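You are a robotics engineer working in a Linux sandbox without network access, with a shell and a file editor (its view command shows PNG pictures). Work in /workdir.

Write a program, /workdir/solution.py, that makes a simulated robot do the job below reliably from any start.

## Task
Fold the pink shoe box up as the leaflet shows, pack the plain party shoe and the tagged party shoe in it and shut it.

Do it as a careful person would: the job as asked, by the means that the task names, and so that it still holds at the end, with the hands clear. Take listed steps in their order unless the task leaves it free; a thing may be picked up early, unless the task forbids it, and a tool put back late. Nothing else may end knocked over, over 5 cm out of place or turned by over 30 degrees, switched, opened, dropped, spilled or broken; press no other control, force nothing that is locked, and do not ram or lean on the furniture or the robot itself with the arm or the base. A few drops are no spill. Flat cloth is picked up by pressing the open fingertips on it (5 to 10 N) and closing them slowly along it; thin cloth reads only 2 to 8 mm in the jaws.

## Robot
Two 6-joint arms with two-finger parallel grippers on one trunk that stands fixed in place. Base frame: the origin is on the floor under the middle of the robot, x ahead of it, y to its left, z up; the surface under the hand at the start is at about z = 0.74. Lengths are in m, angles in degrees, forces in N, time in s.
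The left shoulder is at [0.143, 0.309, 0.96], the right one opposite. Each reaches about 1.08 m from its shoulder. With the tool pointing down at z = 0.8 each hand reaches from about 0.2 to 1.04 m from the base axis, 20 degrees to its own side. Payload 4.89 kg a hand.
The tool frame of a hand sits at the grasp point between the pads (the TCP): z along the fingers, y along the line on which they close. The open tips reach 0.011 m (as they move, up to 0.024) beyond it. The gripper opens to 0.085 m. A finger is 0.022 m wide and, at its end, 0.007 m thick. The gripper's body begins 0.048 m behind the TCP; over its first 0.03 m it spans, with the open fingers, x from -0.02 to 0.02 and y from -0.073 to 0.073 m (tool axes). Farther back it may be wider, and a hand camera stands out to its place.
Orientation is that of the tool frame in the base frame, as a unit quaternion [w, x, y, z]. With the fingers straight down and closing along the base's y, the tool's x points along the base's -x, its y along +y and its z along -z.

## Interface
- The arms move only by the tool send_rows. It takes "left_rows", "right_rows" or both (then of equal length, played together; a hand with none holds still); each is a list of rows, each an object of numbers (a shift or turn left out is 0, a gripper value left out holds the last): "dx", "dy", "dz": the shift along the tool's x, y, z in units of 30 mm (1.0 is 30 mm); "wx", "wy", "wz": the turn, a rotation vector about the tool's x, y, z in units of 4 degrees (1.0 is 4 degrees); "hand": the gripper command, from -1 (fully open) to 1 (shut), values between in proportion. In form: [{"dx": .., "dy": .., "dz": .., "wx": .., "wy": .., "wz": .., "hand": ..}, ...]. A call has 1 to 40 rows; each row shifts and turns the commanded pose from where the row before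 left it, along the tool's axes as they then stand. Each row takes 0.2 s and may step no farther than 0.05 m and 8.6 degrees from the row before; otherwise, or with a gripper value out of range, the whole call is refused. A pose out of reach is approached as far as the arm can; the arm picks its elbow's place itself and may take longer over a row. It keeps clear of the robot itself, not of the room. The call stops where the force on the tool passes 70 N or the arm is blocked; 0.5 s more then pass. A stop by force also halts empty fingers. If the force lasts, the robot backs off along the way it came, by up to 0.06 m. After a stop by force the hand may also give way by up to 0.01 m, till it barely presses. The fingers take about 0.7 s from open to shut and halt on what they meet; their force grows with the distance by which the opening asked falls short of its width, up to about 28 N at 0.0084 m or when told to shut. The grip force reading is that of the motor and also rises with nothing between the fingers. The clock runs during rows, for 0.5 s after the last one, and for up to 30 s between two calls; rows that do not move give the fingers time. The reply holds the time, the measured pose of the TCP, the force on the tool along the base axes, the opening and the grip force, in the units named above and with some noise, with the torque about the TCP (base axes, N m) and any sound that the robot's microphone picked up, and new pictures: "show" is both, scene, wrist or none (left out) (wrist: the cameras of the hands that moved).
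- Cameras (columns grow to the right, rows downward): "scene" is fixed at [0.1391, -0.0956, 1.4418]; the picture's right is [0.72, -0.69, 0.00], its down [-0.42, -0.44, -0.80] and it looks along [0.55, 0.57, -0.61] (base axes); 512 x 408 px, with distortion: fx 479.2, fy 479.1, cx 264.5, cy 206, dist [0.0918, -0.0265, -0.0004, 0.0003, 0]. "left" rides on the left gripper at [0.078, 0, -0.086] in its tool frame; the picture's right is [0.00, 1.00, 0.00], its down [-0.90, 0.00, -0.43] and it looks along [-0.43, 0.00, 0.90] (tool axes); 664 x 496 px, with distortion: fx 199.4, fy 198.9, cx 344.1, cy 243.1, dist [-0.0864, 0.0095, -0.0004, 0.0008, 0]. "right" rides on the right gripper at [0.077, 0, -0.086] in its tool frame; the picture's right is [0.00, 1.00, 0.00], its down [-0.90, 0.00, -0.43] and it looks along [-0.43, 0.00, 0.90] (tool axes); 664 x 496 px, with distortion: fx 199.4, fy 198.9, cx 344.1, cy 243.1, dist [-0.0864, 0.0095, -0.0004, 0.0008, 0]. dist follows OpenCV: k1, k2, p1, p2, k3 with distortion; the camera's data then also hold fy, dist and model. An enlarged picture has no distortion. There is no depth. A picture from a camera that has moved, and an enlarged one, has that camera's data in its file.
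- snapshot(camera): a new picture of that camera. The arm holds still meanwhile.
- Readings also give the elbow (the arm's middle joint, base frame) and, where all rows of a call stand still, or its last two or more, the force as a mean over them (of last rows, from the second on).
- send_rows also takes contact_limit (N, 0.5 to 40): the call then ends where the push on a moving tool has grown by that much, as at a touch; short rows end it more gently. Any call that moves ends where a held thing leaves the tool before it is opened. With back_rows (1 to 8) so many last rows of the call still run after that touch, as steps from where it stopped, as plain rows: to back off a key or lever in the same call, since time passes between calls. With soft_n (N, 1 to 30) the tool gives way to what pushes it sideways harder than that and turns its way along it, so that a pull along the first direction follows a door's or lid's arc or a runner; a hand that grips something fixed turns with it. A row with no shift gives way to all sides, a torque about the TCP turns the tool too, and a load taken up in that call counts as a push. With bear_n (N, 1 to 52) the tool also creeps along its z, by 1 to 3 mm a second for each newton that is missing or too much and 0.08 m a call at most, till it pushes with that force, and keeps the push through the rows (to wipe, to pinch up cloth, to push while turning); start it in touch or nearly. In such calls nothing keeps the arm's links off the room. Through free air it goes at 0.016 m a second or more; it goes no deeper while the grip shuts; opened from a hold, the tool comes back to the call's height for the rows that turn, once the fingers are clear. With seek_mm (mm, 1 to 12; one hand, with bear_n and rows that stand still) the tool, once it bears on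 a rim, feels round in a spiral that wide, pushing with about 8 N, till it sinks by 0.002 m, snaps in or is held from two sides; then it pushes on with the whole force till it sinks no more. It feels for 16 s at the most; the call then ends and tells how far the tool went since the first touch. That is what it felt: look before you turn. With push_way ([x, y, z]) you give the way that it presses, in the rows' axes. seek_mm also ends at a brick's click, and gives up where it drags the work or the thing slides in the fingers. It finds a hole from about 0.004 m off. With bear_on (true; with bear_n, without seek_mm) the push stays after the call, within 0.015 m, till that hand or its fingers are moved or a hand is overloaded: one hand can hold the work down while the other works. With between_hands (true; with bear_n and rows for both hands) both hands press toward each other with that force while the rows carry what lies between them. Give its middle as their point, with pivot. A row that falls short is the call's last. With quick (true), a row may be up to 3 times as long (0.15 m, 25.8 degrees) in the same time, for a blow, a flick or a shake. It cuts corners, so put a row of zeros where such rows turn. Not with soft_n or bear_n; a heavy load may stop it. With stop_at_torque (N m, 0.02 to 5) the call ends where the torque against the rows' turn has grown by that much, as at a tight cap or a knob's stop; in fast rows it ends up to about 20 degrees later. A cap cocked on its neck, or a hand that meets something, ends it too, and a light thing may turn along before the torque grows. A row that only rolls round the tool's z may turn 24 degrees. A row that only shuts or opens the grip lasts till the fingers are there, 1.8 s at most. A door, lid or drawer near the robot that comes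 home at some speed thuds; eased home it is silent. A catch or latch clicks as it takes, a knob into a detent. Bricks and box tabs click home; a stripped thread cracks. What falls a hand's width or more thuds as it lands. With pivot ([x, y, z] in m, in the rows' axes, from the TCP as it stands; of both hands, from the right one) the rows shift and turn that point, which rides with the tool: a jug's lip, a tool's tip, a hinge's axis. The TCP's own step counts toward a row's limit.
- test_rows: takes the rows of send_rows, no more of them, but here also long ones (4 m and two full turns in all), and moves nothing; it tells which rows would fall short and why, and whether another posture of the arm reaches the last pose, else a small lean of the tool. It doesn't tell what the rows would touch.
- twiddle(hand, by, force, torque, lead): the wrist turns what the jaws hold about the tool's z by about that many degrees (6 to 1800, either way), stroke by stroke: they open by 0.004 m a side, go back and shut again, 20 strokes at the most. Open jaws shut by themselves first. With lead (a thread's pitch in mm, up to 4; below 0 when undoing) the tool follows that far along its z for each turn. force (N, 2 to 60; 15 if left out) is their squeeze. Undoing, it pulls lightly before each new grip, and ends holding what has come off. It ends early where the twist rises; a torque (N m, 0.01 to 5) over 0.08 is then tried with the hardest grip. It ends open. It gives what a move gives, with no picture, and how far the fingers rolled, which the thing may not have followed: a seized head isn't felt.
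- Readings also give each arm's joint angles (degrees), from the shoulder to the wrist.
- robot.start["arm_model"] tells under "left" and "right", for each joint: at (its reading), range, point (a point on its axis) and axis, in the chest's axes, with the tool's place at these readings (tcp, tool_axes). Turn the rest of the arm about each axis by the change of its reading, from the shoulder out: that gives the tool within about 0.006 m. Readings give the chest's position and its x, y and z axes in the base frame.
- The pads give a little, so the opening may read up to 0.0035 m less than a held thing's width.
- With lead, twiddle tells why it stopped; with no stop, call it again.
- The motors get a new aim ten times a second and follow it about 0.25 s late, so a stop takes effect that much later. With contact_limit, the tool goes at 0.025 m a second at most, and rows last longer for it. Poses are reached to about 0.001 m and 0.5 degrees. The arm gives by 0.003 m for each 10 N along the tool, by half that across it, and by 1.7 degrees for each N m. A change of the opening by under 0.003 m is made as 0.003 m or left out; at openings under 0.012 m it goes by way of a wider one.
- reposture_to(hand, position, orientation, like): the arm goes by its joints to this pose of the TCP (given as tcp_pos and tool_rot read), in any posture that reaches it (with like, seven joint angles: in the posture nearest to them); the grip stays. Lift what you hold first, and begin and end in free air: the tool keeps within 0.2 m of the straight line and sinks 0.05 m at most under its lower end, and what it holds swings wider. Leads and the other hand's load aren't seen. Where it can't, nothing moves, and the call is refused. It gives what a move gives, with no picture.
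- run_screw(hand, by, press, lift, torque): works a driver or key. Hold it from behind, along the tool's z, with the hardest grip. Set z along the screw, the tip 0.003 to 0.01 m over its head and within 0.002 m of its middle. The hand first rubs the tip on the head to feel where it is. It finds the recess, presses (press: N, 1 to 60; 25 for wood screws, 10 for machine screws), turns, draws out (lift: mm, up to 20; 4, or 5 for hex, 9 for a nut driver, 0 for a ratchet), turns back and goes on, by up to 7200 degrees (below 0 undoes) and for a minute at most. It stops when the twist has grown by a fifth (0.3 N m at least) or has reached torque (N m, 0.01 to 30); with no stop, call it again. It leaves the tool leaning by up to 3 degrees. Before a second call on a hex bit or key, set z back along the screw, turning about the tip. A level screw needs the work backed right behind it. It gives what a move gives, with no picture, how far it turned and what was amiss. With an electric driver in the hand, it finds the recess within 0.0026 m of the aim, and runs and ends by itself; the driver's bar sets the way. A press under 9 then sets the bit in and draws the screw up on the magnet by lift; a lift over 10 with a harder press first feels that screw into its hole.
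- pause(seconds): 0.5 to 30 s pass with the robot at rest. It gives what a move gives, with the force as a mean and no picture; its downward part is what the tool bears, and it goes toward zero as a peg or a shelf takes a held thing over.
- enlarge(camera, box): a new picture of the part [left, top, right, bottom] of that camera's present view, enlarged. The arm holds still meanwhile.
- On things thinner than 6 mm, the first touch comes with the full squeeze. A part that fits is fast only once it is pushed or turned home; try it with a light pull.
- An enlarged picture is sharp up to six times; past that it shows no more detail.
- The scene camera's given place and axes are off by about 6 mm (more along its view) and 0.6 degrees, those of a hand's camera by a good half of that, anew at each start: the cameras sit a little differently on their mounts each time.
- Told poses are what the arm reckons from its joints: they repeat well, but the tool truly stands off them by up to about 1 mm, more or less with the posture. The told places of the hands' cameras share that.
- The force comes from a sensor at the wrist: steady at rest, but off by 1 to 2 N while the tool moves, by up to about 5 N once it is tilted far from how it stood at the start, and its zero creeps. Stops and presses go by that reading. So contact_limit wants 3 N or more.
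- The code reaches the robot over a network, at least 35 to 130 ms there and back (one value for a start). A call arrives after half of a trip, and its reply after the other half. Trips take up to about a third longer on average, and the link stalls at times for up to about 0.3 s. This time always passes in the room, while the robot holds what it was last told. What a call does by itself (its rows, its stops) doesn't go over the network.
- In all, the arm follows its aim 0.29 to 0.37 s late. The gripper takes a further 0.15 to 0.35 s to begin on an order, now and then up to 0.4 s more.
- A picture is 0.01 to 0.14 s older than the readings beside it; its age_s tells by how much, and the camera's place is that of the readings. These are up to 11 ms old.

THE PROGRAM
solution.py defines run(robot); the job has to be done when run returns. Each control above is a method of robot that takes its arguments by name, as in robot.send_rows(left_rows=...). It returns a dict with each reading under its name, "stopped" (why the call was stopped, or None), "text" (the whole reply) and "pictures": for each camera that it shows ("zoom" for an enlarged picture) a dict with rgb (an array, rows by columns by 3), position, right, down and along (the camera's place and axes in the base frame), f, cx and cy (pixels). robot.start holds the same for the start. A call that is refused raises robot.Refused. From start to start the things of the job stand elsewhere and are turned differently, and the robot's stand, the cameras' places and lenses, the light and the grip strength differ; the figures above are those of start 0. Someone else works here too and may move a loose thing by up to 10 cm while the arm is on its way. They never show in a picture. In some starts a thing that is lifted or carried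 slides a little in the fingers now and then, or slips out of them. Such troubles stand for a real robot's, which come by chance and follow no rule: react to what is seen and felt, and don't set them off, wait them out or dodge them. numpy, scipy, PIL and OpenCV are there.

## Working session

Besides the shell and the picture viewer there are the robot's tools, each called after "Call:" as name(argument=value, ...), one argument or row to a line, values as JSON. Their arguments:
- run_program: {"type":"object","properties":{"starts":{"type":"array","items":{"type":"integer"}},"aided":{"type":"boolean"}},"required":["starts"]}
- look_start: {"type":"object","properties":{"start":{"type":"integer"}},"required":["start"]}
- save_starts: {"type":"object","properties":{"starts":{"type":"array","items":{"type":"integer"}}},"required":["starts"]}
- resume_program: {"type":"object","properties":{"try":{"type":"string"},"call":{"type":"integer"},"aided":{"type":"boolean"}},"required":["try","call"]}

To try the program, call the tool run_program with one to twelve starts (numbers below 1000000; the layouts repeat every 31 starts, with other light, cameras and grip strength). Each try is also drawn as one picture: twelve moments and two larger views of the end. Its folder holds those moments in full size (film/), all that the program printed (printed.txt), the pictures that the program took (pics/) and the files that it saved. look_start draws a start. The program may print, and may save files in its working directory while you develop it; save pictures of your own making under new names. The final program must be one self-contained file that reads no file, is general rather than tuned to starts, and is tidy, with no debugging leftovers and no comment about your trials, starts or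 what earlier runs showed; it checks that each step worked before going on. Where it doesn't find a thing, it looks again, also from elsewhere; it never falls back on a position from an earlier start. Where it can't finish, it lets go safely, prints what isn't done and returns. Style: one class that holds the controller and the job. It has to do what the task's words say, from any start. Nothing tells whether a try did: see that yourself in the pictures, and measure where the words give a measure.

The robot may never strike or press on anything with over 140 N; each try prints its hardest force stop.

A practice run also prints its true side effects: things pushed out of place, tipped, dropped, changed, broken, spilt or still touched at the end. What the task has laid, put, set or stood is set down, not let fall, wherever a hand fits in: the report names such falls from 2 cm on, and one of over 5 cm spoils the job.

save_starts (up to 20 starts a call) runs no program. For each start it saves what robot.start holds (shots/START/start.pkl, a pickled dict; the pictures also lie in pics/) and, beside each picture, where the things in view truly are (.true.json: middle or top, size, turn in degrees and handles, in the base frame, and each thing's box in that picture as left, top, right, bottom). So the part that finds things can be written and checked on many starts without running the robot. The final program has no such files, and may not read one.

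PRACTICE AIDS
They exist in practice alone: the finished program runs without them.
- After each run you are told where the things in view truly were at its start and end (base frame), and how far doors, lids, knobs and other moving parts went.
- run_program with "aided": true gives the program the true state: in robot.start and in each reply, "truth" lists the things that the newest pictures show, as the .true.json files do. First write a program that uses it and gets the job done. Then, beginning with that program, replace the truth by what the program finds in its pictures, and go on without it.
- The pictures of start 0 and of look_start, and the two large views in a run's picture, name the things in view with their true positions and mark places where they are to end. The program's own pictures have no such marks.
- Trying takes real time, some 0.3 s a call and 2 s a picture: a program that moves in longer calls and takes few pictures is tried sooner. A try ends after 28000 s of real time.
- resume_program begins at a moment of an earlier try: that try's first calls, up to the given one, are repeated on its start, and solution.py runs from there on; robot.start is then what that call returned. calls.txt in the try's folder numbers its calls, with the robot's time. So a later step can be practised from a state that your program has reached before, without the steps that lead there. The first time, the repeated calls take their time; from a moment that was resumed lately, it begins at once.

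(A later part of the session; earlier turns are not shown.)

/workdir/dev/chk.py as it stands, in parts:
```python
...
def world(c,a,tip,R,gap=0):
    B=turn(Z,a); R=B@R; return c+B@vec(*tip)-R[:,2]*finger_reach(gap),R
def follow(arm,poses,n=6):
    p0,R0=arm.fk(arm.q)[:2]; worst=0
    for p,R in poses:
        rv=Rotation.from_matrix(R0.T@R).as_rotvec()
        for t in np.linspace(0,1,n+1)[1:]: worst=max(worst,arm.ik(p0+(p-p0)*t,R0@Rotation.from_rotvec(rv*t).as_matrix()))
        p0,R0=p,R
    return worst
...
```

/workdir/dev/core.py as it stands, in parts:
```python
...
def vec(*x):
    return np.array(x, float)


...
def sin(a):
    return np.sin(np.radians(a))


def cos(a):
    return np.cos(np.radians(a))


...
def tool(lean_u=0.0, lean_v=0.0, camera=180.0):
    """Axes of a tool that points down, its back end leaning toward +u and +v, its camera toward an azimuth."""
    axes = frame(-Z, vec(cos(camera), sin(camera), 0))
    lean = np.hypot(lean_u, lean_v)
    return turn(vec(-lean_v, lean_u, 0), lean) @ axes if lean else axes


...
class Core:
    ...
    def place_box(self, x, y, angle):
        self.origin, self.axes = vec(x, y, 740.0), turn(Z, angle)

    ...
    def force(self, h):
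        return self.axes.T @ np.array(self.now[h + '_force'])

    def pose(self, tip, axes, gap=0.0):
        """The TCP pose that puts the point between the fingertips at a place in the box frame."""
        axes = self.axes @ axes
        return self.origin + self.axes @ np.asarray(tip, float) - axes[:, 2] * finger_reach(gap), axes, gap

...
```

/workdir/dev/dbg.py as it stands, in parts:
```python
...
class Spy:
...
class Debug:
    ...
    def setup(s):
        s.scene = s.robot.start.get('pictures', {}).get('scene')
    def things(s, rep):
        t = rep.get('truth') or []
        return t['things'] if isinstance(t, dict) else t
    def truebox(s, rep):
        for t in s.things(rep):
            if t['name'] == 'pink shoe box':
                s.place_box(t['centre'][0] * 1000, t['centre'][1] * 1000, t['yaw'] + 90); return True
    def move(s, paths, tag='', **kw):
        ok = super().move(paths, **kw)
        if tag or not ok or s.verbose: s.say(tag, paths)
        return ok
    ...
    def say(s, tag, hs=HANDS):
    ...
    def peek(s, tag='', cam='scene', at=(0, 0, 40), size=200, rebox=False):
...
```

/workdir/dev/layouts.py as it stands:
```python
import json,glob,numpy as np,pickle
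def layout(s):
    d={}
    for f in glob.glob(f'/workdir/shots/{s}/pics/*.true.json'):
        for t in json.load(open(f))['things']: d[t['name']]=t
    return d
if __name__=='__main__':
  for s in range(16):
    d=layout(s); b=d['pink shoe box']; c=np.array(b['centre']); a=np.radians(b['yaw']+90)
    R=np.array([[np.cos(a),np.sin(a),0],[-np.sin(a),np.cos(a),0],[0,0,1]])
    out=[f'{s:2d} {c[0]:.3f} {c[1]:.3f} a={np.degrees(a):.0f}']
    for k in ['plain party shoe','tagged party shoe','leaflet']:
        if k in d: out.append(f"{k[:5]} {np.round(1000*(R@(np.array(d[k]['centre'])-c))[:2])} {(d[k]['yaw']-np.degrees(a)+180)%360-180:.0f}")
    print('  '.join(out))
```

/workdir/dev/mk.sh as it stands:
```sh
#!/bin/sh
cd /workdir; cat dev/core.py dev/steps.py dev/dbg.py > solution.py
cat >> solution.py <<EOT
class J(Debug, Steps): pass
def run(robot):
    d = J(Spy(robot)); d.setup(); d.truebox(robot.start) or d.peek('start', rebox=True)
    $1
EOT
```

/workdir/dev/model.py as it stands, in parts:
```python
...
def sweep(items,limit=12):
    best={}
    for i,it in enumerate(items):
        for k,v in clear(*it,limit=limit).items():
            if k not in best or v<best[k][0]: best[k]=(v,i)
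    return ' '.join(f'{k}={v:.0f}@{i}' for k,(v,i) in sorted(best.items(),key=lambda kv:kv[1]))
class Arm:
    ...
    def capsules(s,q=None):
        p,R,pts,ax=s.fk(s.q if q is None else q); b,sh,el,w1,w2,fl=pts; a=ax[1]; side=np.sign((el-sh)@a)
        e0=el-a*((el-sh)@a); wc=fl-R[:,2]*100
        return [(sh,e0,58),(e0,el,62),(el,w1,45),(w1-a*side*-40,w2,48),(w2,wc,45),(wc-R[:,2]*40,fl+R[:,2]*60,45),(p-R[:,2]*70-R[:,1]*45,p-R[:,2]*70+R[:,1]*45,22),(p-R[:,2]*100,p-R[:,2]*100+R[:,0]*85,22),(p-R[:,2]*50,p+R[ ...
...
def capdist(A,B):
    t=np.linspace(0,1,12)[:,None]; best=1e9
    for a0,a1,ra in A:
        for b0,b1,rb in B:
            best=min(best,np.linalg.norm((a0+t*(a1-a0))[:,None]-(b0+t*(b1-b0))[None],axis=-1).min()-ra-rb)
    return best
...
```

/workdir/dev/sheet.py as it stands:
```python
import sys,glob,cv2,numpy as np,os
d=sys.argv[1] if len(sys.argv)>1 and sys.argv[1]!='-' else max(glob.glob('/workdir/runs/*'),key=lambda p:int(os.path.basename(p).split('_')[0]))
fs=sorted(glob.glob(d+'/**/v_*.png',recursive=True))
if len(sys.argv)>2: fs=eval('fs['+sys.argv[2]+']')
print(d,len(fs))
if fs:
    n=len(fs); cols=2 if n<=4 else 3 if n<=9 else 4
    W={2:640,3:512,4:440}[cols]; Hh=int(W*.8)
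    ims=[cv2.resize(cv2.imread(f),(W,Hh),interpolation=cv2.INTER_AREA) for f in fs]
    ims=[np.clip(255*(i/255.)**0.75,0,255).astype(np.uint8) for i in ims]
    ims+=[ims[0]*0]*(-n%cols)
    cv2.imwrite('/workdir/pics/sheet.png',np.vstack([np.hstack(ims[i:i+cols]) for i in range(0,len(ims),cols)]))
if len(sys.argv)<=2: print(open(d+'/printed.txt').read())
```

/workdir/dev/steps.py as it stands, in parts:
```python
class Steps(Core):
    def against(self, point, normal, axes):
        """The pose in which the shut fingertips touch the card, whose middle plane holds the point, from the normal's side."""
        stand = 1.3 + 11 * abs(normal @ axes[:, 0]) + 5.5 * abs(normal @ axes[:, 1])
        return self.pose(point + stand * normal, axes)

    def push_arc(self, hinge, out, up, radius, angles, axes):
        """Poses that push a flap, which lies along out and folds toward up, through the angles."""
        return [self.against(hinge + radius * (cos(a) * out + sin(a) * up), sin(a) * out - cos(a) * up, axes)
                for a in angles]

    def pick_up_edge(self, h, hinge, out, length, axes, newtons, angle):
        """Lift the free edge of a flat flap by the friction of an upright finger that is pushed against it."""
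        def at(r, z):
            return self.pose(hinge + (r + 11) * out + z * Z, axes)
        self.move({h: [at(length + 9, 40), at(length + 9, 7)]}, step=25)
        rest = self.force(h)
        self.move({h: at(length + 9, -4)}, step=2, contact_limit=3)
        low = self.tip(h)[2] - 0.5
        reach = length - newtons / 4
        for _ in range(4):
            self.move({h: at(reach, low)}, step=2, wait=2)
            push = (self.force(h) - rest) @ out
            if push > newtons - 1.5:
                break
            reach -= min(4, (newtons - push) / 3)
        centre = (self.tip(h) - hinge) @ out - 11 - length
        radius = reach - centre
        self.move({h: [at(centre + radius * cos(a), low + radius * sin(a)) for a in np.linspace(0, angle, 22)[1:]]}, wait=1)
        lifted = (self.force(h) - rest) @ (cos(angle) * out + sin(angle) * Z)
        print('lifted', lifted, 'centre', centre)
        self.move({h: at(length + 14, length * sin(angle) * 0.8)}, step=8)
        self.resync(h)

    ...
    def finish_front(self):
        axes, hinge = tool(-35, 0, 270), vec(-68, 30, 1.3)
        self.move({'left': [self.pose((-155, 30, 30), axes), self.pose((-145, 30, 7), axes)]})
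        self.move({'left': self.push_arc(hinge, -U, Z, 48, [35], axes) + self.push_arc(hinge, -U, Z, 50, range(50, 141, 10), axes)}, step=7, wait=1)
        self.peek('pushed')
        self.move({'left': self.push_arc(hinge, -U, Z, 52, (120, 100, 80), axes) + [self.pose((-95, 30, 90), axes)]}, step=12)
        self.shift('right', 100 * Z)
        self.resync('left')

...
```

View /workdir/pics/sheet.png

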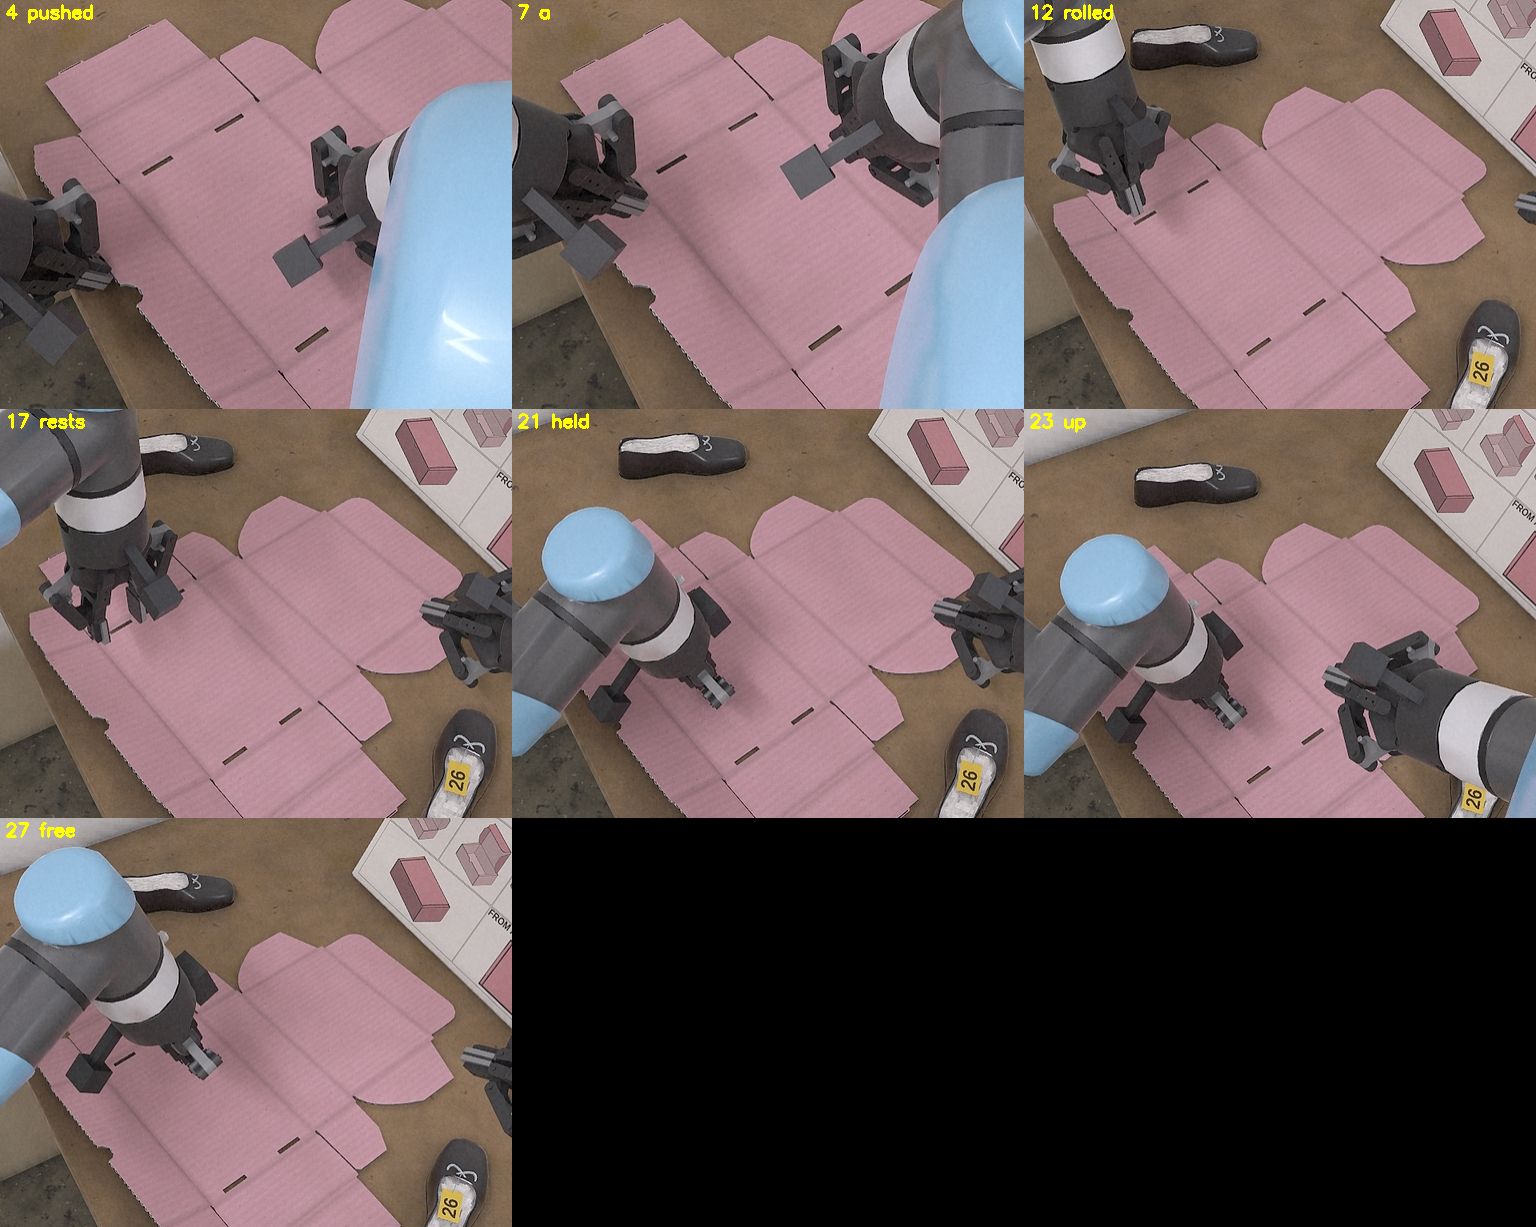

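```bash
cd /workdir; python3 - <<'EOF'
s=open('dev/steps.py').read()
s=s.replace('''    def pick_up_edge(''','''    def hook_arc(self, hinge, out, length, depth, angles, axes):
        """Poses that fold a flap up with a finger that leans outward and reaches so far under its free edge."""
        slope = np.degrees(np.arctan2(-axes[2, 2], -axes[:, 2] @ out)) + 7
        poses = []
        for a in angles:
            b = max(a, slope)
            edge = hinge + length * (cos(a) * out + sin(a) * Z)
            under = min(depth, (edge[2] - 8) / sin(b))
            poses.append(self.against(edge - under * (cos(b) * out + sin(b) * Z), sin(b) * out - cos(b) * Z, axes))
        return poses

    def pick_up_edge(''')
s=s.replace('''        self.move({'left': self.push_arc(hinge, -U, Z, 48, [35], axes) + self.push_arc(hinge, -U, Z, 50, range(50, 141, 10), axes)}, step=7, wait=1)
''','''        for r in ((10, 18, 26), (34, 42, 50), (60, 70, 80, 90), range(100, 141, 10)):
            self.move({'left': self.hook_arc(hinge, -U, 63, 15, r, axes)}, step=7, wait=1); self.say('', ['right'])
''').replace("(-145, 30, 7)","(-145, 30, 8)")
open('dev/steps.py','w').write(s)
s=open('dev/dbg.py').read()
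s=s.replace("[:90]","[:260]")
open('dev/dbg.py','w').write(s)
EOF
dev/mk.sh "d.place_box(659,-12,-36); d.finish_front(); d.peek('a',rebox=True); d.raise_lid()"
```

```text
(no output)
```

Call:
resume_program(
  try="015_start10",
  call=10,
  aided=true,
)

```text
start 10: the program ran to its end; ended at 76 s after 30 calls; force stops 0; side effects: none; picture: runs/017_start10/film.png
truly, at the start (base frame, m): pink shoe box middle [0.659, -0.012, 0.741], turned -126.0 degrees; plain party shoe middle [0.974, 0.12, 0.76], turned -64.0 degrees; pink shoe box inside top [0.663, -0.014, 0.743], turned -126.0 degrees; tagged party shoe middle [0.6, -0.288, 0.76], turned -12.0 degrees; pink shoe box left front ear middle [0.657, 0.157, 0.741], turned to -0.0 degrees (shut 90.0, open 0.0); pink shoe box right back ear middle [0.661, -0.18, 0.741], turned to 0.0 degrees (shut 90.0, open 0.0); pink shoe box right lid wing middle [0.753, -0.227, 0.741], turned to 0.0 degrees (shut 90.0, open 0.0); pink shoe box left inner wall middle [0.781, 0.159, 0.741], turned to 0.0 degrees (shut 90.0, open 0.0); pink shoe box left wall top middle [0.761, 0.131, 0.741], turned to 0.0 degrees (shut 90.0, open 0.0); pink shoe box right inner wall middle [0.538, -0.182, 0.741], turned to 0.0 degrees (shut 90.0, open 0.0); pink shoe box right wall top middle [0.558, -0.154, 0.741], turned to 0.0 degrees (shut 90.0, open 0.0); pink shoe box left outer wall middle [0.741, 0.102, 0.741], turned to 0.0 degrees (shut 90.0, open 0.0); pink shoe box right outer wall middle [0.578, -0.126, 0.741], turned to 0.0 degrees (shut 90.0, open 0.0); pink shoe box front wall middle [0.578, 0.047, 0.741], turned to 0.0 degrees (shut 90.0, open 0.0); pink shoe box back wall middle [0.741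, -0.07, 0.741], turned to -0.0 degrees (shut 90.0, open 0.0); pink shoe box lid middle [0.822, -0.128, 0.741], turned to -0.0 degrees (shut 90.0, open 0.0)
truly, at the end (base frame, m): pink shoe box middle [0.669, -0.014, 0.741], turned -122.0 degrees; plain party shoe middle [0.974, 0.12, 0.76], turned -64.0 degrees; pink shoe box inside top [0.672, -0.016, 0.743], turned -122.0 degrees; tagged party shoe middle [0.6, -0.288, 0.76], turned -12.0 degrees; pink shoe box front wall middle [0.601, 0.028, 0.771], turned to 69.9 degrees (shut 90.0, open 0.0); pink shoe box right lid wing middle [0.75, -0.202, 0.83], turned to 30.3 degrees (shut 90.0, open 0.0); pink shoe box right front ear middle [0.529, -0.087, 0.77], turned to -1.1 degrees (shut 90.0, open 0.0); pink shoe box back wall middle [0.749, -0.064, 0.76], turned to 36.2 degrees (shut 90.0, open 0.0); pink shoe box right back ear middle [0.677, -0.179, 0.759], turned to 0.0 degrees (shut 90.0, open 0.0); pink shoe box right outer wall middle [0.595, -0.133, 0.742], turned to 0.6 degrees (shut 90.0, open 0.0); pink shoe box left front ear middle [0.673, 0.144, 0.77], turned to -0.9 degrees (shut 90.0, open 0.0); pink shoe box right wall top middle [0.577, -0.162, 0.742], turned to -0.1 degrees (shut 90.0, open 0.0); pink shoe box left outer wall middle [0.743, 0.105, 0.742], turned to 0.5 degrees (shut 90.0, open 0.0); pink shoe box lid middle [0.817, -0.105, 0.819], turned to 0.4 degrees (shut 90.0, open 0.0); pink shoe box left back ear middle [0.82, 0.053, 0.76], turned to 1.1 degrees (shut 90.0, open 0.0); pink shoe box right inner wall middle [0.559, -0.192, 0.742], turned to -0.1 degrees (shut 90.0, open 0.0)
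truly, parts that move: pink shoe box left front ear turns from 90 (shut) to 0 (open) degrees: -0 at the start, -3.1 to -0 on the way, -0.9 at the end; pink shoe box right back ear turns from 90 (shut) to 0 (open) degrees: 0 at the start, 0 to 0 on the way, 0 at the end; pink shoe box right lid wing turns from 90 (shut) to 0 (open) degrees: 0 at the start, 0 to 59.7 on the way, 30.3 at the end; pink shoe box left inner wall turns from 90 (shut) to 0 (open) degrees: 0 at the start, 0 to 4.5 on the way, 1.3 at the end; pink shoe box left wall top turns from 90 (shut) to 0 (open) degrees: 0 at the start, 0 to 5.1 on the way, 1.1 at the end; pink shoe box right inner wall turns from 90 (shut) to 0 (open) degrees: 0 at the start, -0.1 to 0 on the way, -0.1 at the end; pink shoe box right wall top turns from 90 (shut) to 0 (open) degrees: 0 at the start, -0.1 to 0 on the way, -0.1 at the end; pink shoe box left outer wall turns from 90 (shut) to 0 (open) degrees: 0 at the start, 0 to 2 on the way, 0.5 at the end
[1] |l [-145.9 29.6 7.5] F[-0.3 0.9 0.4] w0.0
[2] |l [-124.9 30. 12.1] F[-3.9 1.3 0.2] w0.0
[2] |r [ 42.1 -29.1 2.9] F[-1.3 -5.7 43.8] w0.0
[3] |l [-108.4 30.3 32. ] F[-2.4 0.6 -4.1] w0.0
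[3] |r [ 42. -29. 2.9] F[-1.2 -5.6 44.1] w0.0
[4] |l [-74.5 31.1 49.5] F[-4. 0.7 -1.3] w0.0
[4] |r [ 42. -29. 2.9] F[-1.1 -5.5 43.9] w0.0
[5] |l [-34.2 31.1 35.4] F[-6.2 1.8 3. ] w0.0 err[-1.8 1. 2. ]
[5] |r [ 42.1 -28.9 2.9] F[-0.8 -5.7 43.5] w0.0
   TRUTH pushed  box [1.6 1.2 1. ] a1.0 t0 BW=0 FW=136 L=-0 LFE=-3 LOW=0 LWT=-0 RBE=0 RFE=-3 RIW=-0 RLW=0 ROW=0 RWT=-0
[8] |l [-96. 30.3 89.8] F[-0.3 1. -0.3] w0.0
[9] |r [ 41. -27.5 81.7] F[ 0.5 -0.6 -1.4] w0.0 err[ -0.8 2.1 -20.9]
   TRUTH a  box [1.6 1.2 1. ] a0.0 t0 BW=0 FW=70 L=-0 LFE=-1 LOW=0 LWT=-0 RBE=0 RFE=-1 RIW=-0 RLW=0 ROW=0 RWT=-0
[11] |l [-70.9 35.1 89.8] F[ 0. 0. -0.1] w34.9 |r [ 205.6 -194.3 130.5] F[ 0.2 -1.7 -1. ] w0.0
[12] |l [-71.3 34.4 33.4] F[ 0.1 -0.4 0.8] w34.9 err[-1.2 -0.6 0.4]
[13] |l [-68.5 35.1 40.5] F[ 2.1 -0.7 14.8] w2.8 err[1.2 0. 8.5]
[14] |l [-71. 53.5 90.8] F[0.1 0.6 0. ] w2.8
   TRUTH rolled  box [-1.9  6.  60. ] a0.0 t17 BW=0 FW=86 LBE=1 LFE=-1 LIW=4 LOW=2 LWT=5 RBE=0 RFE=-1 RIW=-0 RLW=0 ROW=0
[16] |r [ 205.2 -119. 61.6] F[ 0.7 -1.5 -1.6] w0.0
[17] |l [-70.1 35.8 40.2] F[-1.6 1.9 15.9] w3.2 err[-0.4 0.8 7.4]
[18] |l [-70.4 35.9 41.5] F[0. 0.5 0.3] w34.9 err[-0.6 0.8 7.6]
[19] |l [-71.8 34.7 100.5] F[-0.2 0.2 -0.5] w34.9 err[-1.8 -0.3 0.5]
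   TRUTH rests  box [ 0.2  1.4 48. ] a1.0 t13 BW=2 FW=74 L=1 LFE=-1 LOW=2 LWT=1 RBE=0 RFE=-1 RLW=3 ROW=0 RWT=-0 TF=0
[21] |l [-16.2 -20.1 100.4] F[-0.1 1.2 0. ] w0.0 err[-1.3 -0.2 0.3]
[22] |l [-14.8 -20. 14.1] F[1.6 0.8 8.5] w0.0 err[-0. -0.1 3.4]
[23] pressed |l [-13.9 -19.8 6.2] F[-4.1 0.2 35.5] w0.0
   TRUTH held  box [7.6 3.1 1. ] a4.0 t0 BW=19 FW=70 L=8 LFE=-1 LOW=1 RBE=0 RFE=-1 RIW=-0 RLW=31 ROW=1 RWT=-0 TF=0
[25] |r [ 26.4 -124.5 143.7] F[ 1.5 -2.6 -0.5] w0.0 err[-0.8 -0.4 1.2]
   TRUTH up  box [0. 0. 1.] a0.0 t0 BW=90 FW=70 L=8 LFE=-1 LOW=1 RBE=0 RFE=-1 RIW=-0 RLW=60 ROW=1 RWT=-0 TF=0
[27] |r [ 173. -123.7 106. ] F[ 0.2 -1.4 -1.3] w0.0
[28] |r [ 174. -193.1 135.8] F[ 0.5 -0.8 -1.5] w0.0
[29] |l [-24.3 -20.9 99.6] F[-0.3 0.9 0. ] w0.0 err[ -0.8 0.4 -16.4]
   TRUTH free  box [0. 0. 1.] a0.0 t0 BW=36 FW=70 L=0 LBE=1 LFE=-1 LOW=0 RBE=0 RFE=-1 RIW=-0 RLW=30 ROW=1 RWT=-0
```

```bash
cd /workdir; python3 dev/sheet.py - :
```

```text
/workdir/runs/017_start10 7
```

View /workdir/pics/sheet.png

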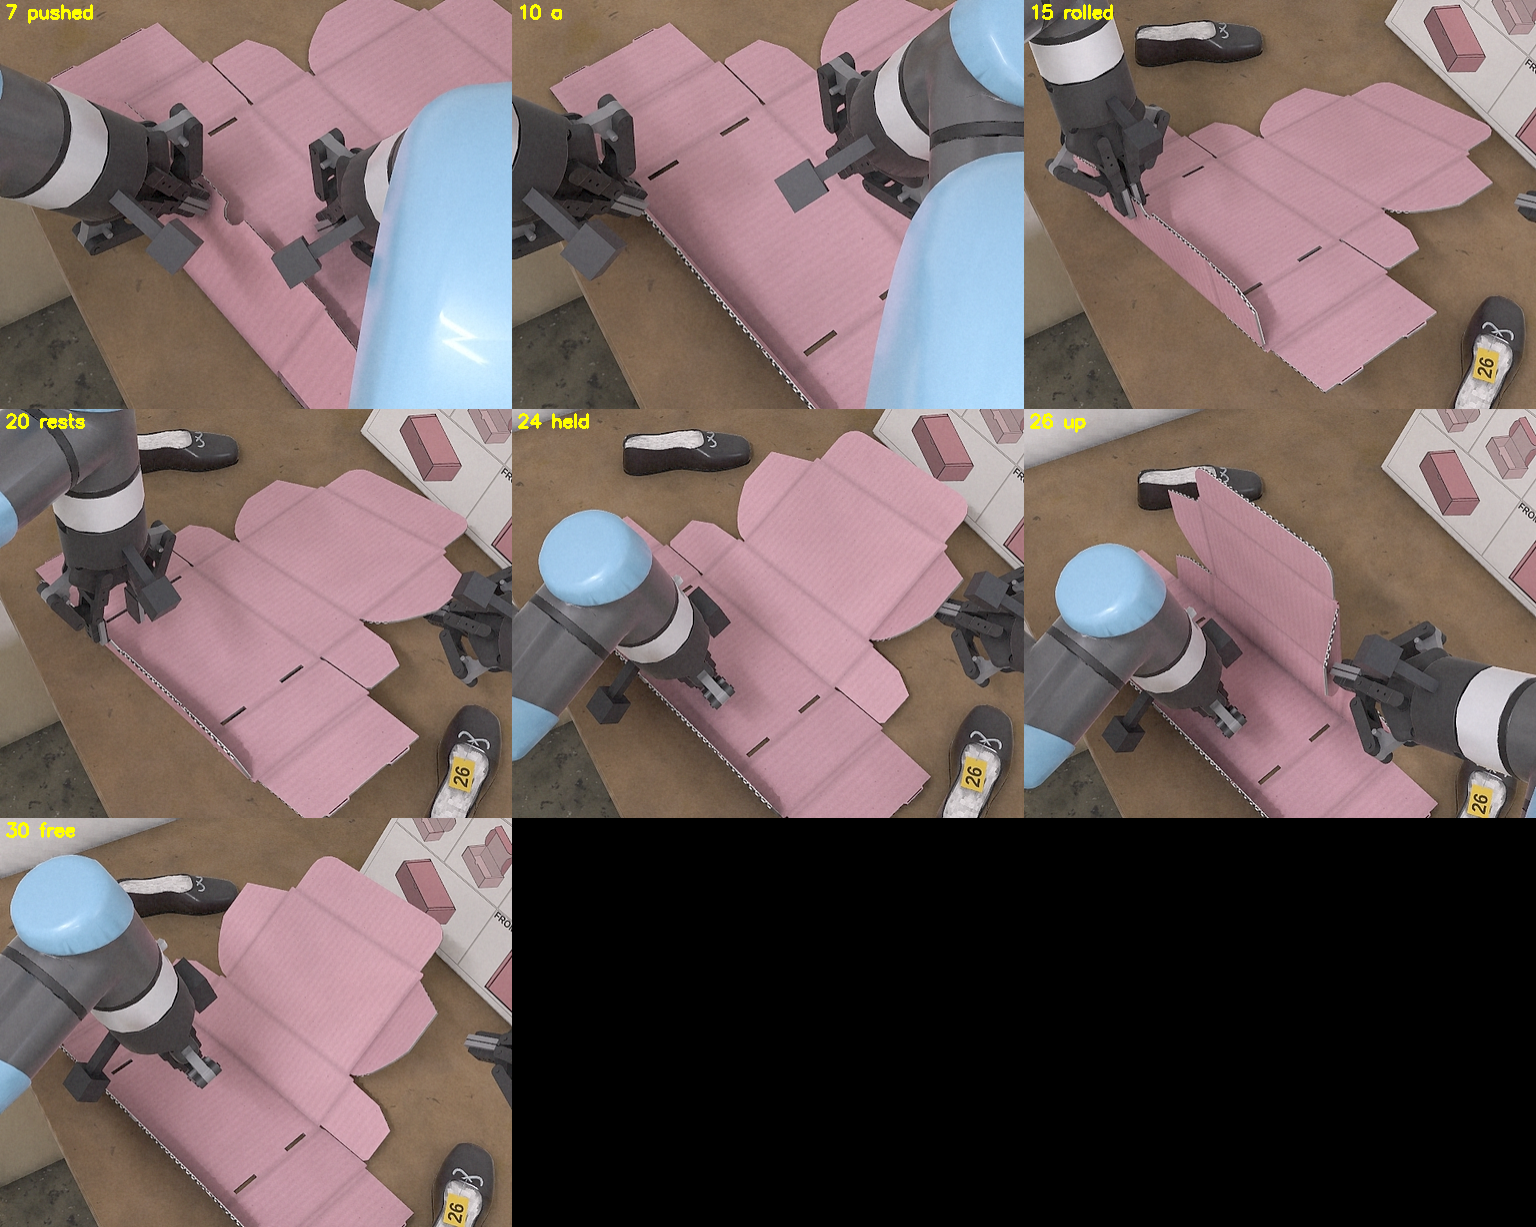

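```bash
cd /workdir; cat > dev/mk.sh <<'EOF'
#!/bin/sh
cd /workdir; cat dev/core.py dev/steps.py dev/dbg.py > solution.py
cat >> solution.py <<EOT
class J(Debug, Steps): pass
def run(robot):
    d = J(Spy(robot)); d.setup(); d.truebox(robot.start) or d.peek('start', rebox=True)
EOT
sed 's/^/    /' >> solution.py
EOF
dev/mk.sh <<'EOF'
d.place_box(661,-12,-35); d.verbose=False
axes, hinge = tool(-35, 0, 270), vec(-69, 30, 1.3)
arc = lambda r: d.move({'left': d.hook_arc(hinge, -U, 63, 15, r, axes)}, step=7)
def fw(tag):
    rep = d.robot.snapshot(camera='scene'); print(tag, f"t={rep['clock']:.1f}", [round(t['now'],1) for t in d.things(rep) if t['name'].endswith('front wall')], d.force('left'))
d.move({'left': [d.pose((-155, 30, 30), axes), d.pose((-145, 30, 8), axes)]})
arc(range(10, 101, 10)); fw('bent'); arc((80, 60, 40, 25)); fw('rest')
for dwell in (0, 0, 3, 10, 30):
    arc(range(30, 101, 10)); fw('bent')
    if dwell:
        d.now = d.robot.pause(seconds=dwell); fw(f'dwelt {dwell}')
    arc((80, 60, 40, 25)); fw('rest')
d.robot.pause(seconds=30); fw('rest later')
arc(range(30, 141, 10)); fw('bent'); d.now = d.robot.pause(seconds=10); fw('dwelt'); arc((120, 100, 80, 60, 40)); fw('rest')
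d.robot.pause(seconds=30); fw('rest later')
EOF
```

```text
(no output)
```

Call:
resume_program(
  try="015_start10",
  call=10,
  aided=true,
)

```text
start 10: the program crashed; ended at 30 s after 3 calls; force stops 0; side effects: shoebox is still touched; shoebox front is still touched; picture: runs/018_start10/film.png
truly, at the start (base frame, m): pink shoe box middle [0.659, -0.012, 0.741], turned -126.0 degrees; plain party shoe middle [0.974, 0.12, 0.76], turned -64.0 degrees; pink shoe box inside top [0.663, -0.014, 0.743], turned -126.0 degrees; tagged party shoe middle [0.6, -0.288, 0.76], turned -12.0 degrees; pink shoe box left front ear middle [0.657, 0.157, 0.741], turned to -0.0 degrees (shut 90.0, open 0.0); pink shoe box right back ear middle [0.661, -0.18, 0.741], turned to 0.0 degrees (shut 90.0, open 0.0); pink shoe box right lid wing middle [0.753, -0.227, 0.741], turned to 0.0 degrees (shut 90.0, open 0.0); pink shoe box left inner wall middle [0.781, 0.159, 0.741], turned to 0.0 degrees (shut 90.0, open 0.0); pink shoe box left wall top middle [0.761, 0.131, 0.741], turned to 0.0 degrees (shut 90.0, open 0.0); pink shoe box right inner wall middle [0.538, -0.182, 0.741], turned to 0.0 degrees (shut 90.0, open 0.0); pink shoe box right wall top middle [0.558, -0.154, 0.741], turned to 0.0 degrees (shut 90.0, open 0.0); pink shoe box left outer wall middle [0.741, 0.102, 0.741], turned to 0.0 degrees (shut 90.0, open 0.0); pink shoe box right outer wall middle [0.578, -0.126, 0.741], turned to 0.0 degrees (shut 90.0, open 0.0); pink shoe box front wall middle [0.578, 0.047, 0.741], turned to 0.0 degrees (shut 90.0, open 0.0); pink shoe box back wall middle [0.741, -0.07, 0.741], turned to -0.0 degrees (shut 90.0, open 0.0); pink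 shoe box lid middle [0.822, -0.128, 0.741], turned to -0.0 degrees (shut 90.0, open 0.0)
truly, at the end (base frame, m): pink shoe box middle [0.661, -0.012, 0.741], turned -126.0 degrees; plain party shoe middle [0.974, 0.12, 0.76], turned -64.0 degrees; pink shoe box inside top [0.665, -0.014, 0.743], turned -126.0 degrees; tagged party shoe middle [0.6, -0.288, 0.76], turned -12.0 degrees; pink shoe box front wall middle [0.609, 0.026, 0.773], turned to 97.7 degrees (shut 90.0, open 0.0); pink shoe box back wall middle [0.743, -0.071, 0.741], turned to 0.0 degrees (shut 90.0, open 0.0); pink shoe box right outer wall middle [0.58, -0.126, 0.742], turned to 0.0 degrees (shut 90.0, open 0.0); pink shoe box right back ear middle [0.663, -0.18, 0.742], turned to 0.0 degrees (shut 90.0, open 0.0); pink shoe box left front ear middle [0.688, 0.136, 0.771], turned to -0.0 degrees (shut 90.0, open 0.0); pink shoe box right wall top middle [0.56, -0.154, 0.742], turned to -0.0 degrees (shut 90.0, open 0.0); pink shoe box right front ear middle [0.53, -0.085, 0.771], turned to 0.0 degrees (shut 90.0, open 0.0); pink shoe box left outer wall middle [0.743, 0.102, 0.742], turned to 0.0 degrees (shut 90.0, open 0.0); pink shoe box lid middle [0.824, -0.128, 0.742], turned to -0.0 degrees (shut 90.0, open 0.0); pink shoe box right inner wall middle [0.54, -0.182, 0.742], turned to -0.0 degrees (shut 90.0, open 0.0); pink shoe box left wall top middle [0.763, 0.13, 0.742], turned to -0.0 degrees (shut 90.0, open 0.0); pink shoe box right lid wing middle [0.755, -0.227, 0.741], turned to 0.0 degrees (shut 90.0, open 0.0)
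truly, parts that move: pink shoe box left front ear turns from 90 (shut) to 0 (open) degrees: -0 at the start, -0 to -0 on the way, -0 at the end; pink shoe box right back ear turns from 90 (shut) to 0 (open) degrees: 0 at the start, 0 to 0 on the way, 0 at the end; pink shoe box right lid wing turns from 90 (shut) to 0 (open) degrees: 0 at the start, 0 to 0 on the way, 0 at the end; pink shoe box left inner wall turns from 90 (shut) to 0 (open) degrees: 0 at the start, 0 to 0 on the way, 0 at the end; pink shoe box left wall top turns from 90 (shut) to 0 (open) degrees: 0 at the start, 0 to 0 on the way, -0 at the end; pink shoe box right inner wall turns from 90 (shut) to 0 (open) degrees: 0 at the start, 0 to 0 on the way, -0 at the end; pink shoe box right wall top turns from 90 (shut) to 0 (open) degrees: 0 at the start, 0 to 0 on the way, -0 at the end; pink shoe box left outer wall turns from 90 (shut) to 0 (open) degrees: 0 at the start, 0 to 0 on the way, 0 at the end
Traceback (most recent call last):
  File "solution.py", line 299, in run
    arc(range(10, 101, 10)); fw('bent'); arc((80, 60, 40, 25)); fw('rest')
                             ~~^^^^^^^^
  File "solution.py", line 297, in fw
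    rep = d.robot.snapshot(camera='scene'); print(tag, f"t={rep['clock']:.1f}", [round(t['now'],1) for t in d.things(rep) if t['name'].endswith('front wall')], d.force('left'))
                                                            ~~~^^^^^^^^^
KeyError: 'clock'
```

```bash
cd /workdir; sed -i "s/rep\['clock'\]/d.now['clock']/" solution.py
```

```text
(no output)
```

Call:
resume_program(
  try="015_start10",
  call=10,
  aided=true,
)

```text
start 10: the program ran to its end; ended at 196 s after 41 calls; force stops 0; side effects: shoebox is still touched; picture: runs/019_start10/film.png
truly, at the start (base frame, m): pink shoe box middle [0.659, -0.012, 0.741], turned -126.0 degrees; plain party shoe middle [0.974, 0.12, 0.76], turned -64.0 degrees; pink shoe box inside top [0.663, -0.014, 0.743], turned -126.0 degrees; tagged party shoe middle [0.6, -0.288, 0.76], turned -12.0 degrees; pink shoe box left front ear middle [0.657, 0.157, 0.741], turned to -0.0 degrees (shut 90.0, open 0.0); pink shoe box right back ear middle [0.661, -0.18, 0.741], turned to 0.0 degrees (shut 90.0, open 0.0); pink shoe box right lid wing middle [0.753, -0.227, 0.741], turned to 0.0 degrees (shut 90.0, open 0.0); pink shoe box left inner wall middle [0.781, 0.159, 0.741], turned to 0.0 degrees (shut 90.0, open 0.0); pink shoe box left wall top middle [0.761, 0.131, 0.741], turned to 0.0 degrees (shut 90.0, open 0.0); pink shoe box right inner wall middle [0.538, -0.182, 0.741], turned to 0.0 degrees (shut 90.0, open 0.0); pink shoe box right wall top middle [0.558, -0.154, 0.741], turned to 0.0 degrees (shut 90.0, open 0.0); pink shoe box left outer wall middle [0.741, 0.102, 0.741], turned to 0.0 degrees (shut 90.0, open 0.0); pink shoe box right outer wall middle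 [0.578, -0.126, 0.741], turned to 0.0 degrees (shut 90.0, open 0.0); pink shoe box front wall middle [0.578, 0.047, 0.741], turned to 0.0 degrees (shut 90.0, open 0.0); pink shoe box back wall middle [0.741, -0.07, 0.741], turned to -0.0 degrees (shut 90.0, open 0.0); pink shoe box lid middle [0.822, -0.128, 0.741], turned to -0.0 degrees (shut 90.0, open 0.0)
truly, at the end (base frame, m): pink shoe box middle [0.662, -0.012, 0.741], turned -126.0 degrees; plain party shoe middle [0.974, 0.12, 0.76], turned -64.0 degrees; pink shoe box inside top [0.666, -0.014, 0.743], turned -126.0 degrees; tagged party shoe middle [0.6, -0.288, 0.76], turned -12.0 degrees; pink shoe box front wall middle [0.603, 0.031, 0.772], turned to 82.3 degrees (shut 90.0, open 0.0); pink shoe box back wall middle [0.744, -0.07, 0.741], turned to 0.0 degrees (shut 90.0, open 0.0); pink shoe box right outer wall middle [0.581, -0.126, 0.742], turned to 0.1 degrees (shut 90.0, open 0.0); pink shoe box right back ear middle [0.664, -0.18, 0.742], turned to 0.1 degrees (shut 90.0, open 0.0); pink shoe box left front ear middle [0.682, 0.142, 0.771], turned to -1.0 degrees (shut 90.0, open 0.0); pink shoe box right wall top middle [0.561, -0.154, 0.742], turned to -0.0 degrees (shut 90.0, open 0.0); pink shoe box right front ear middle [0.523, -0.079, 0.771], turned to -1.0 degrees (shut 90.0, open 0.0); pink shoe box lid middle [0.825, -0.128, 0.742], turned to -0.0 degrees (shut 90.0, open 0.0); pink shoe box right inner wall middle [0.541, -0.182, 0.742], turned to -0.0 degrees (shut 90.0, open 0.0); pink shoe box left outer wall middle [0.744, 0.102, 0.742], turned to 0.0 degrees (shut 90.0, open 0.0); pink shoe box right lid wing middle [0.756, -0.227, 0.742], turned to 0.0 degrees (shut 90.0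, open 0.0); pink shoe box left back ear middle [0.822, 0.041, 0.742], turned to 0.0 degrees (shut 90.0, open 0.0)
truly, parts that move: pink shoe box left front ear turns from 90 (shut) to 0 (open) degrees: -0 at the start, -8.3 to -0 on the way, -1 at the end; pink shoe box right back ear turns from 90 (shut) to 0 (open) degrees: 0 at the start, 0 to 0.1 on the way, 0.1 at the end; pink shoe box right lid wing turns from 90 (shut) to 0 (open) degrees: 0 at the start, 0 to 0 on the way, 0 at the end; pink shoe box left inner wall turns from 90 (shut) to 0 (open) degrees: 0 at the start, 0 to 0 on the way, 0 at the end; pink shoe box left wall top turns from 90 (shut) to 0 (open) degrees: 0 at the start, 0 to 0 on the way, -0 at the end; pink shoe box right inner wall turns from 90 (shut) to 0 (open) degrees: 0 at the start, 0 to 0 on the way, -0 at the end; pink shoe box right wall top turns from 90 (shut) to 0 (open) degrees: 0 at the start, 0 to 0 on the way, -0 at the end; pink shoe box left outer wall turns from 90 (shut) to 0 (open) degrees: 0 at the start, 0 to 0 on the way, 0 at the end
bent t=29.7 [97.6] [-3.7  0.2 -0.4]
rest t=33.1 [48.2] [0.2 0.9 0.8]
bent t=36.9 [98.1] [-4.1  2.4 -0.6]
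rest t=40.3 [51.0] [-0.1  1.3  0.4]
bent t=44.1 [98.6] [-3.6  1.9 -0.8]
rest t=47.5 [52.9] [0.  0.9 0.5]
bent t=51.3 [98.7] [-3.9  0.8 -1. ]
dwelt 3 t=55.0 [98.7] [-3.5  1.  -0.4]
rest t=58.5 [56.4] [0.1 0.8 0.6]
bent t=62.3 [99.0] [-3.5  1.1 -1.6]
dwelt 10 t=73.0 [99.2] [-3.2  1.6 -0.6]
rest t=76.4 [57.7] [0.4 1.2 0.6]
bent t=80.2 [99.7] [-3.5  2.1 -0.8]
dwelt 30 t=111.0 [99.7] [-3.   2.  -0.1]
rest t=114.4 [58.1] [0.  1.  0.6]
rest later t=114.4 [58.0] [0.  1.  0.6]
bent t=150.5 [138.5] [-9.2  0.5  4. ]
dwelt t=161.2 [138.9] [-7.3  0.8  3.3]
rest t=165.2 [82.3] [0.1 0.8 0.6]
rest later t=165.2 [82.3] [0.1 0.8 0.6]
```

```bash
cd /workdir
cat > /tmp/a.py <<'EOF'
import sys; sys.path.insert(0,'/workdir/dev')
from chk import *
for cam in (90,110,125):
    RW=tool(0,-60,cam)
    print(cam,sweep([(vec(69+215*cos(a)+28*sin(a)*(a<30),-64,215*sin(a)-28*cos(a)),RW,0,dict(BW=a)) for a in (20,)]+[(vec(69+215*cos(a)+8*sin(a),-64,215*sin(a)-25*cos(a)*(a<90)),RW,0,dict(BW=a)) for a in range(35,110,20)],25))
for lu,lv,cam in((-25,15,180),(-25,20,90),(-20,20,135)):
    print(lu,lv,cam,sweep([(vec(-10,205,6),tool(lu,lv,cam),0,dict(BW=a,L=10,FW=82)) for a in (100,120,140)],40))
RW=tool(0,-60,120)
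for s in range(16):
    b=layout(s)['pink shoe box']; c=vec(*b['centre'][:2],.74)*1000; a=b['yaw']+90
    R=Arm('right'); L=Arm('left')
    e=follow(R,[world(c,a,(100,-100,180),tool(0,-30,170)),world(c,a,(282,-130,80),RW),world(c,a,(282,-64,50),RW)]); q=R.q.copy(); low=min(min(x[2],y[2])-r for x,y,r in R.capsules()[:5])-740
    e=max(e,follow(R,[world(c,a,(69+215*cos(t),-64,215*sin(t)),RW) for t in (30,70,110,147)]))
    e2=follow(L,[world(c,a,(-10,205,3),tool(-20,20,135))])
    print(s,f'err {e:.0f} {e2:.0f} low {low:.0f} arms {capdist(R.capsules()[2:],L.capsules()):.0f}',q,R.q,L.q)
EOF
python3 /tmp/a.py
```

```text
90 finger-:T=0@0 link:T=0@0 finger+:T=0@1 link:RLW=2@0 link:L=3@0 finger-:L=4@2 finger+:L=8@4 finger-:RLW=14@1 body:RLW=17@0 finger+:RLW=23@2
110 link:T=0@0 finger+:T=0@1 finger-:T=0@1 link:RLW=1@0 link:L=3@0 finger-:L=5@1 finger+:L=11@4 finger-:RLW=16@1 body:RLW=23@0
125 finger+:T=0@0 link:T=0@0 finger-:T=0@1 link:RLW=1@0 link:L=4@0 finger-:L=4@1 finger+:L=12@2 finger-:RLW=15@1 body:RLW=23@0
-25 15 180 finger+:table=-0@0 finger+:LIW=0@0 finger-:LIW=0@0 finger-:table=1@0 link:LLW=14@2 finger-:LWT=20@0 finger+:LWT=26@0 link:LIW=26@0 finger-:LOW=27@0 link:table=29@0 link:LFE=32@0 finger+:LOW=33@0
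-25 20 90 finger-:table=-0@0 finger+:LIW=0@0 finger-:LIW=0@0 finger+:table=2@0 finger-:LWT=17@0 finger+:LWT=18@0 finger-:LOW=23@0 link:LIW=24@0 finger+:LOW=24@0 link:table=26@0 plug:LLW=36@2 link:LFE=39@0
-20 20 135 finger+:LIW=0@0 finger-:LIW=0@0 finger+:table=1@0 finger-:table=1@0 finger-:LWT=18@0 finger+:LWT=22@0 finger-:LOW=24@0 finger+:LOW=28@0 link:LIW=29@0 link:LLW=31@2 link:table=31@0 link:LFE=33@0
0 err 314 0 low -147 arms 132 [ 30.4 112.    2.  112.7  40.9 108.3] [ 46.3  57.6  77.  185.   51.7 122.8] [ -57.6   29.4  121.7  145.4   62.2 -102. ]
1 err 0 0 low 118 arms 245 [-12.3  63.1  65.9 138.9  30.5  71.4] [ -6.6  28.4 135.4 182.7  31.9  82. ] [  5.9  44.6  98.5 159.3  66.5 -53.8]
2 err 0 0 low 85 arms 245 [-19.6  51.4 102.7 184.1  35.3  95.2] [  7.9  36.1 143.3 231.   53.8 124.9] [  6.7  48.5  86.3 141.5  62.5 -75.7]
3 err 0 0 low 52 arms 145 [-12.   50.5 134.9 241.4  63.5 133.2] [ 45.1  42.3 117.7 217.3 112.5 163.7] [   6.7   60.8   55.3  106.    63.4 -111.7]
4 err 0 0 low 95 arms 245 [-17.4  48.8 106.8 179.4  33.1  87.6] [  6.8  35.5 150.8 233.7  47.6 118.1] [  4.7  39.8 106.4 155.4  63.2 -70.1]
5 err 0 0 low 51 arms 118 [ -3.   52.1 114.9 223.9  66.1 135.1] [ 41.9  47.  104.8 210.7 104.6 158.6] [   0.2   66.7   43.2   99.5   63.5 -112.3]
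6 err 0 0 low 55 arms 172 [ -6.8  53.  109.2 215.7  57.2 128.1] [ 36.5  44.3 112.7 216.9  94.  152.2] [  -0.1   62.1   53.6  108.7   62.5 -104.8]
7 err 0 0 low 59 arms 214 [-12.4  53.1 106.6 208.8  49.7 120.6] [ 28.9  41.5 121.5 222.8  83.9 146.4] [  2.6  60.8  57.3 114.6  61.9 -97.3]
8 err 0 0 low 93 arms 245 [-12.5  61.6  74.1 160.7  33.5  89. ] [  3.   35.6 131.4 208.8  42.1 110.2] [  3.   49.4  85.7 145.5  63.6 -67.5]
9 err 0 0 low 68 arms 224 [-27.5  49.9 114.8 206.9  42.5 110.8] [ 15.5  38.2 136.  233.2  76.7 142.1] [ 12.8  69.5  39.9 108.8  61.7 -91.3]
10 err 0 0 low 76 arms 245 [-11.5  56.   92.2 184.   38.1 102.4] [ 15.9  37.9 132.2 223.8  57.8 128.6] [  0.1  47.8  87.1 139.8  62.1 -79.7]
11 err 0 0 low 102 arms 245 [-14.4  48.4 105.8 173.4  32.   82.4] [  5.3  34.3 153.9 230.1  42.3 110.5] [  2.8  35.3 117.8 164.3  63.9 -65.6]
12 err 0 0 low 53 arms 143 [-10.4  50.5 122.5 228.1  60.8 131.1] [ 39.5  43.3 115.2 217.6 103.5 157.9] [   4.4   64.7   47.7  103.6   63.  -108.7]
13 err 0 0 low 59 arms 203 [-16.9  50.6 116.9 216.8  50.  121. ] [ 30.1  40.3 125.9 226.2  89.3 149.5] [  6.2  61.8  55.  112.5  62.  -98.9]
14 err 0 0 low 55 arms 188 [ -3.2  55.5 100.2 208.7  56.1 127. ] [ 36.1  45.6 109.1 214.6  89.3 149.5] [  -3.8   59.8   58.4  111.9   62.4 -103.4]
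15 err 0 0 low 78 arms 245 [ -6.5  56.9  89.4 181.   37.5 101. ] [ 19.2  37.8 131.7 222.2  55.6 126.6] [ -4.9  41.6 100.5 147.6  62.2 -78.6]
```

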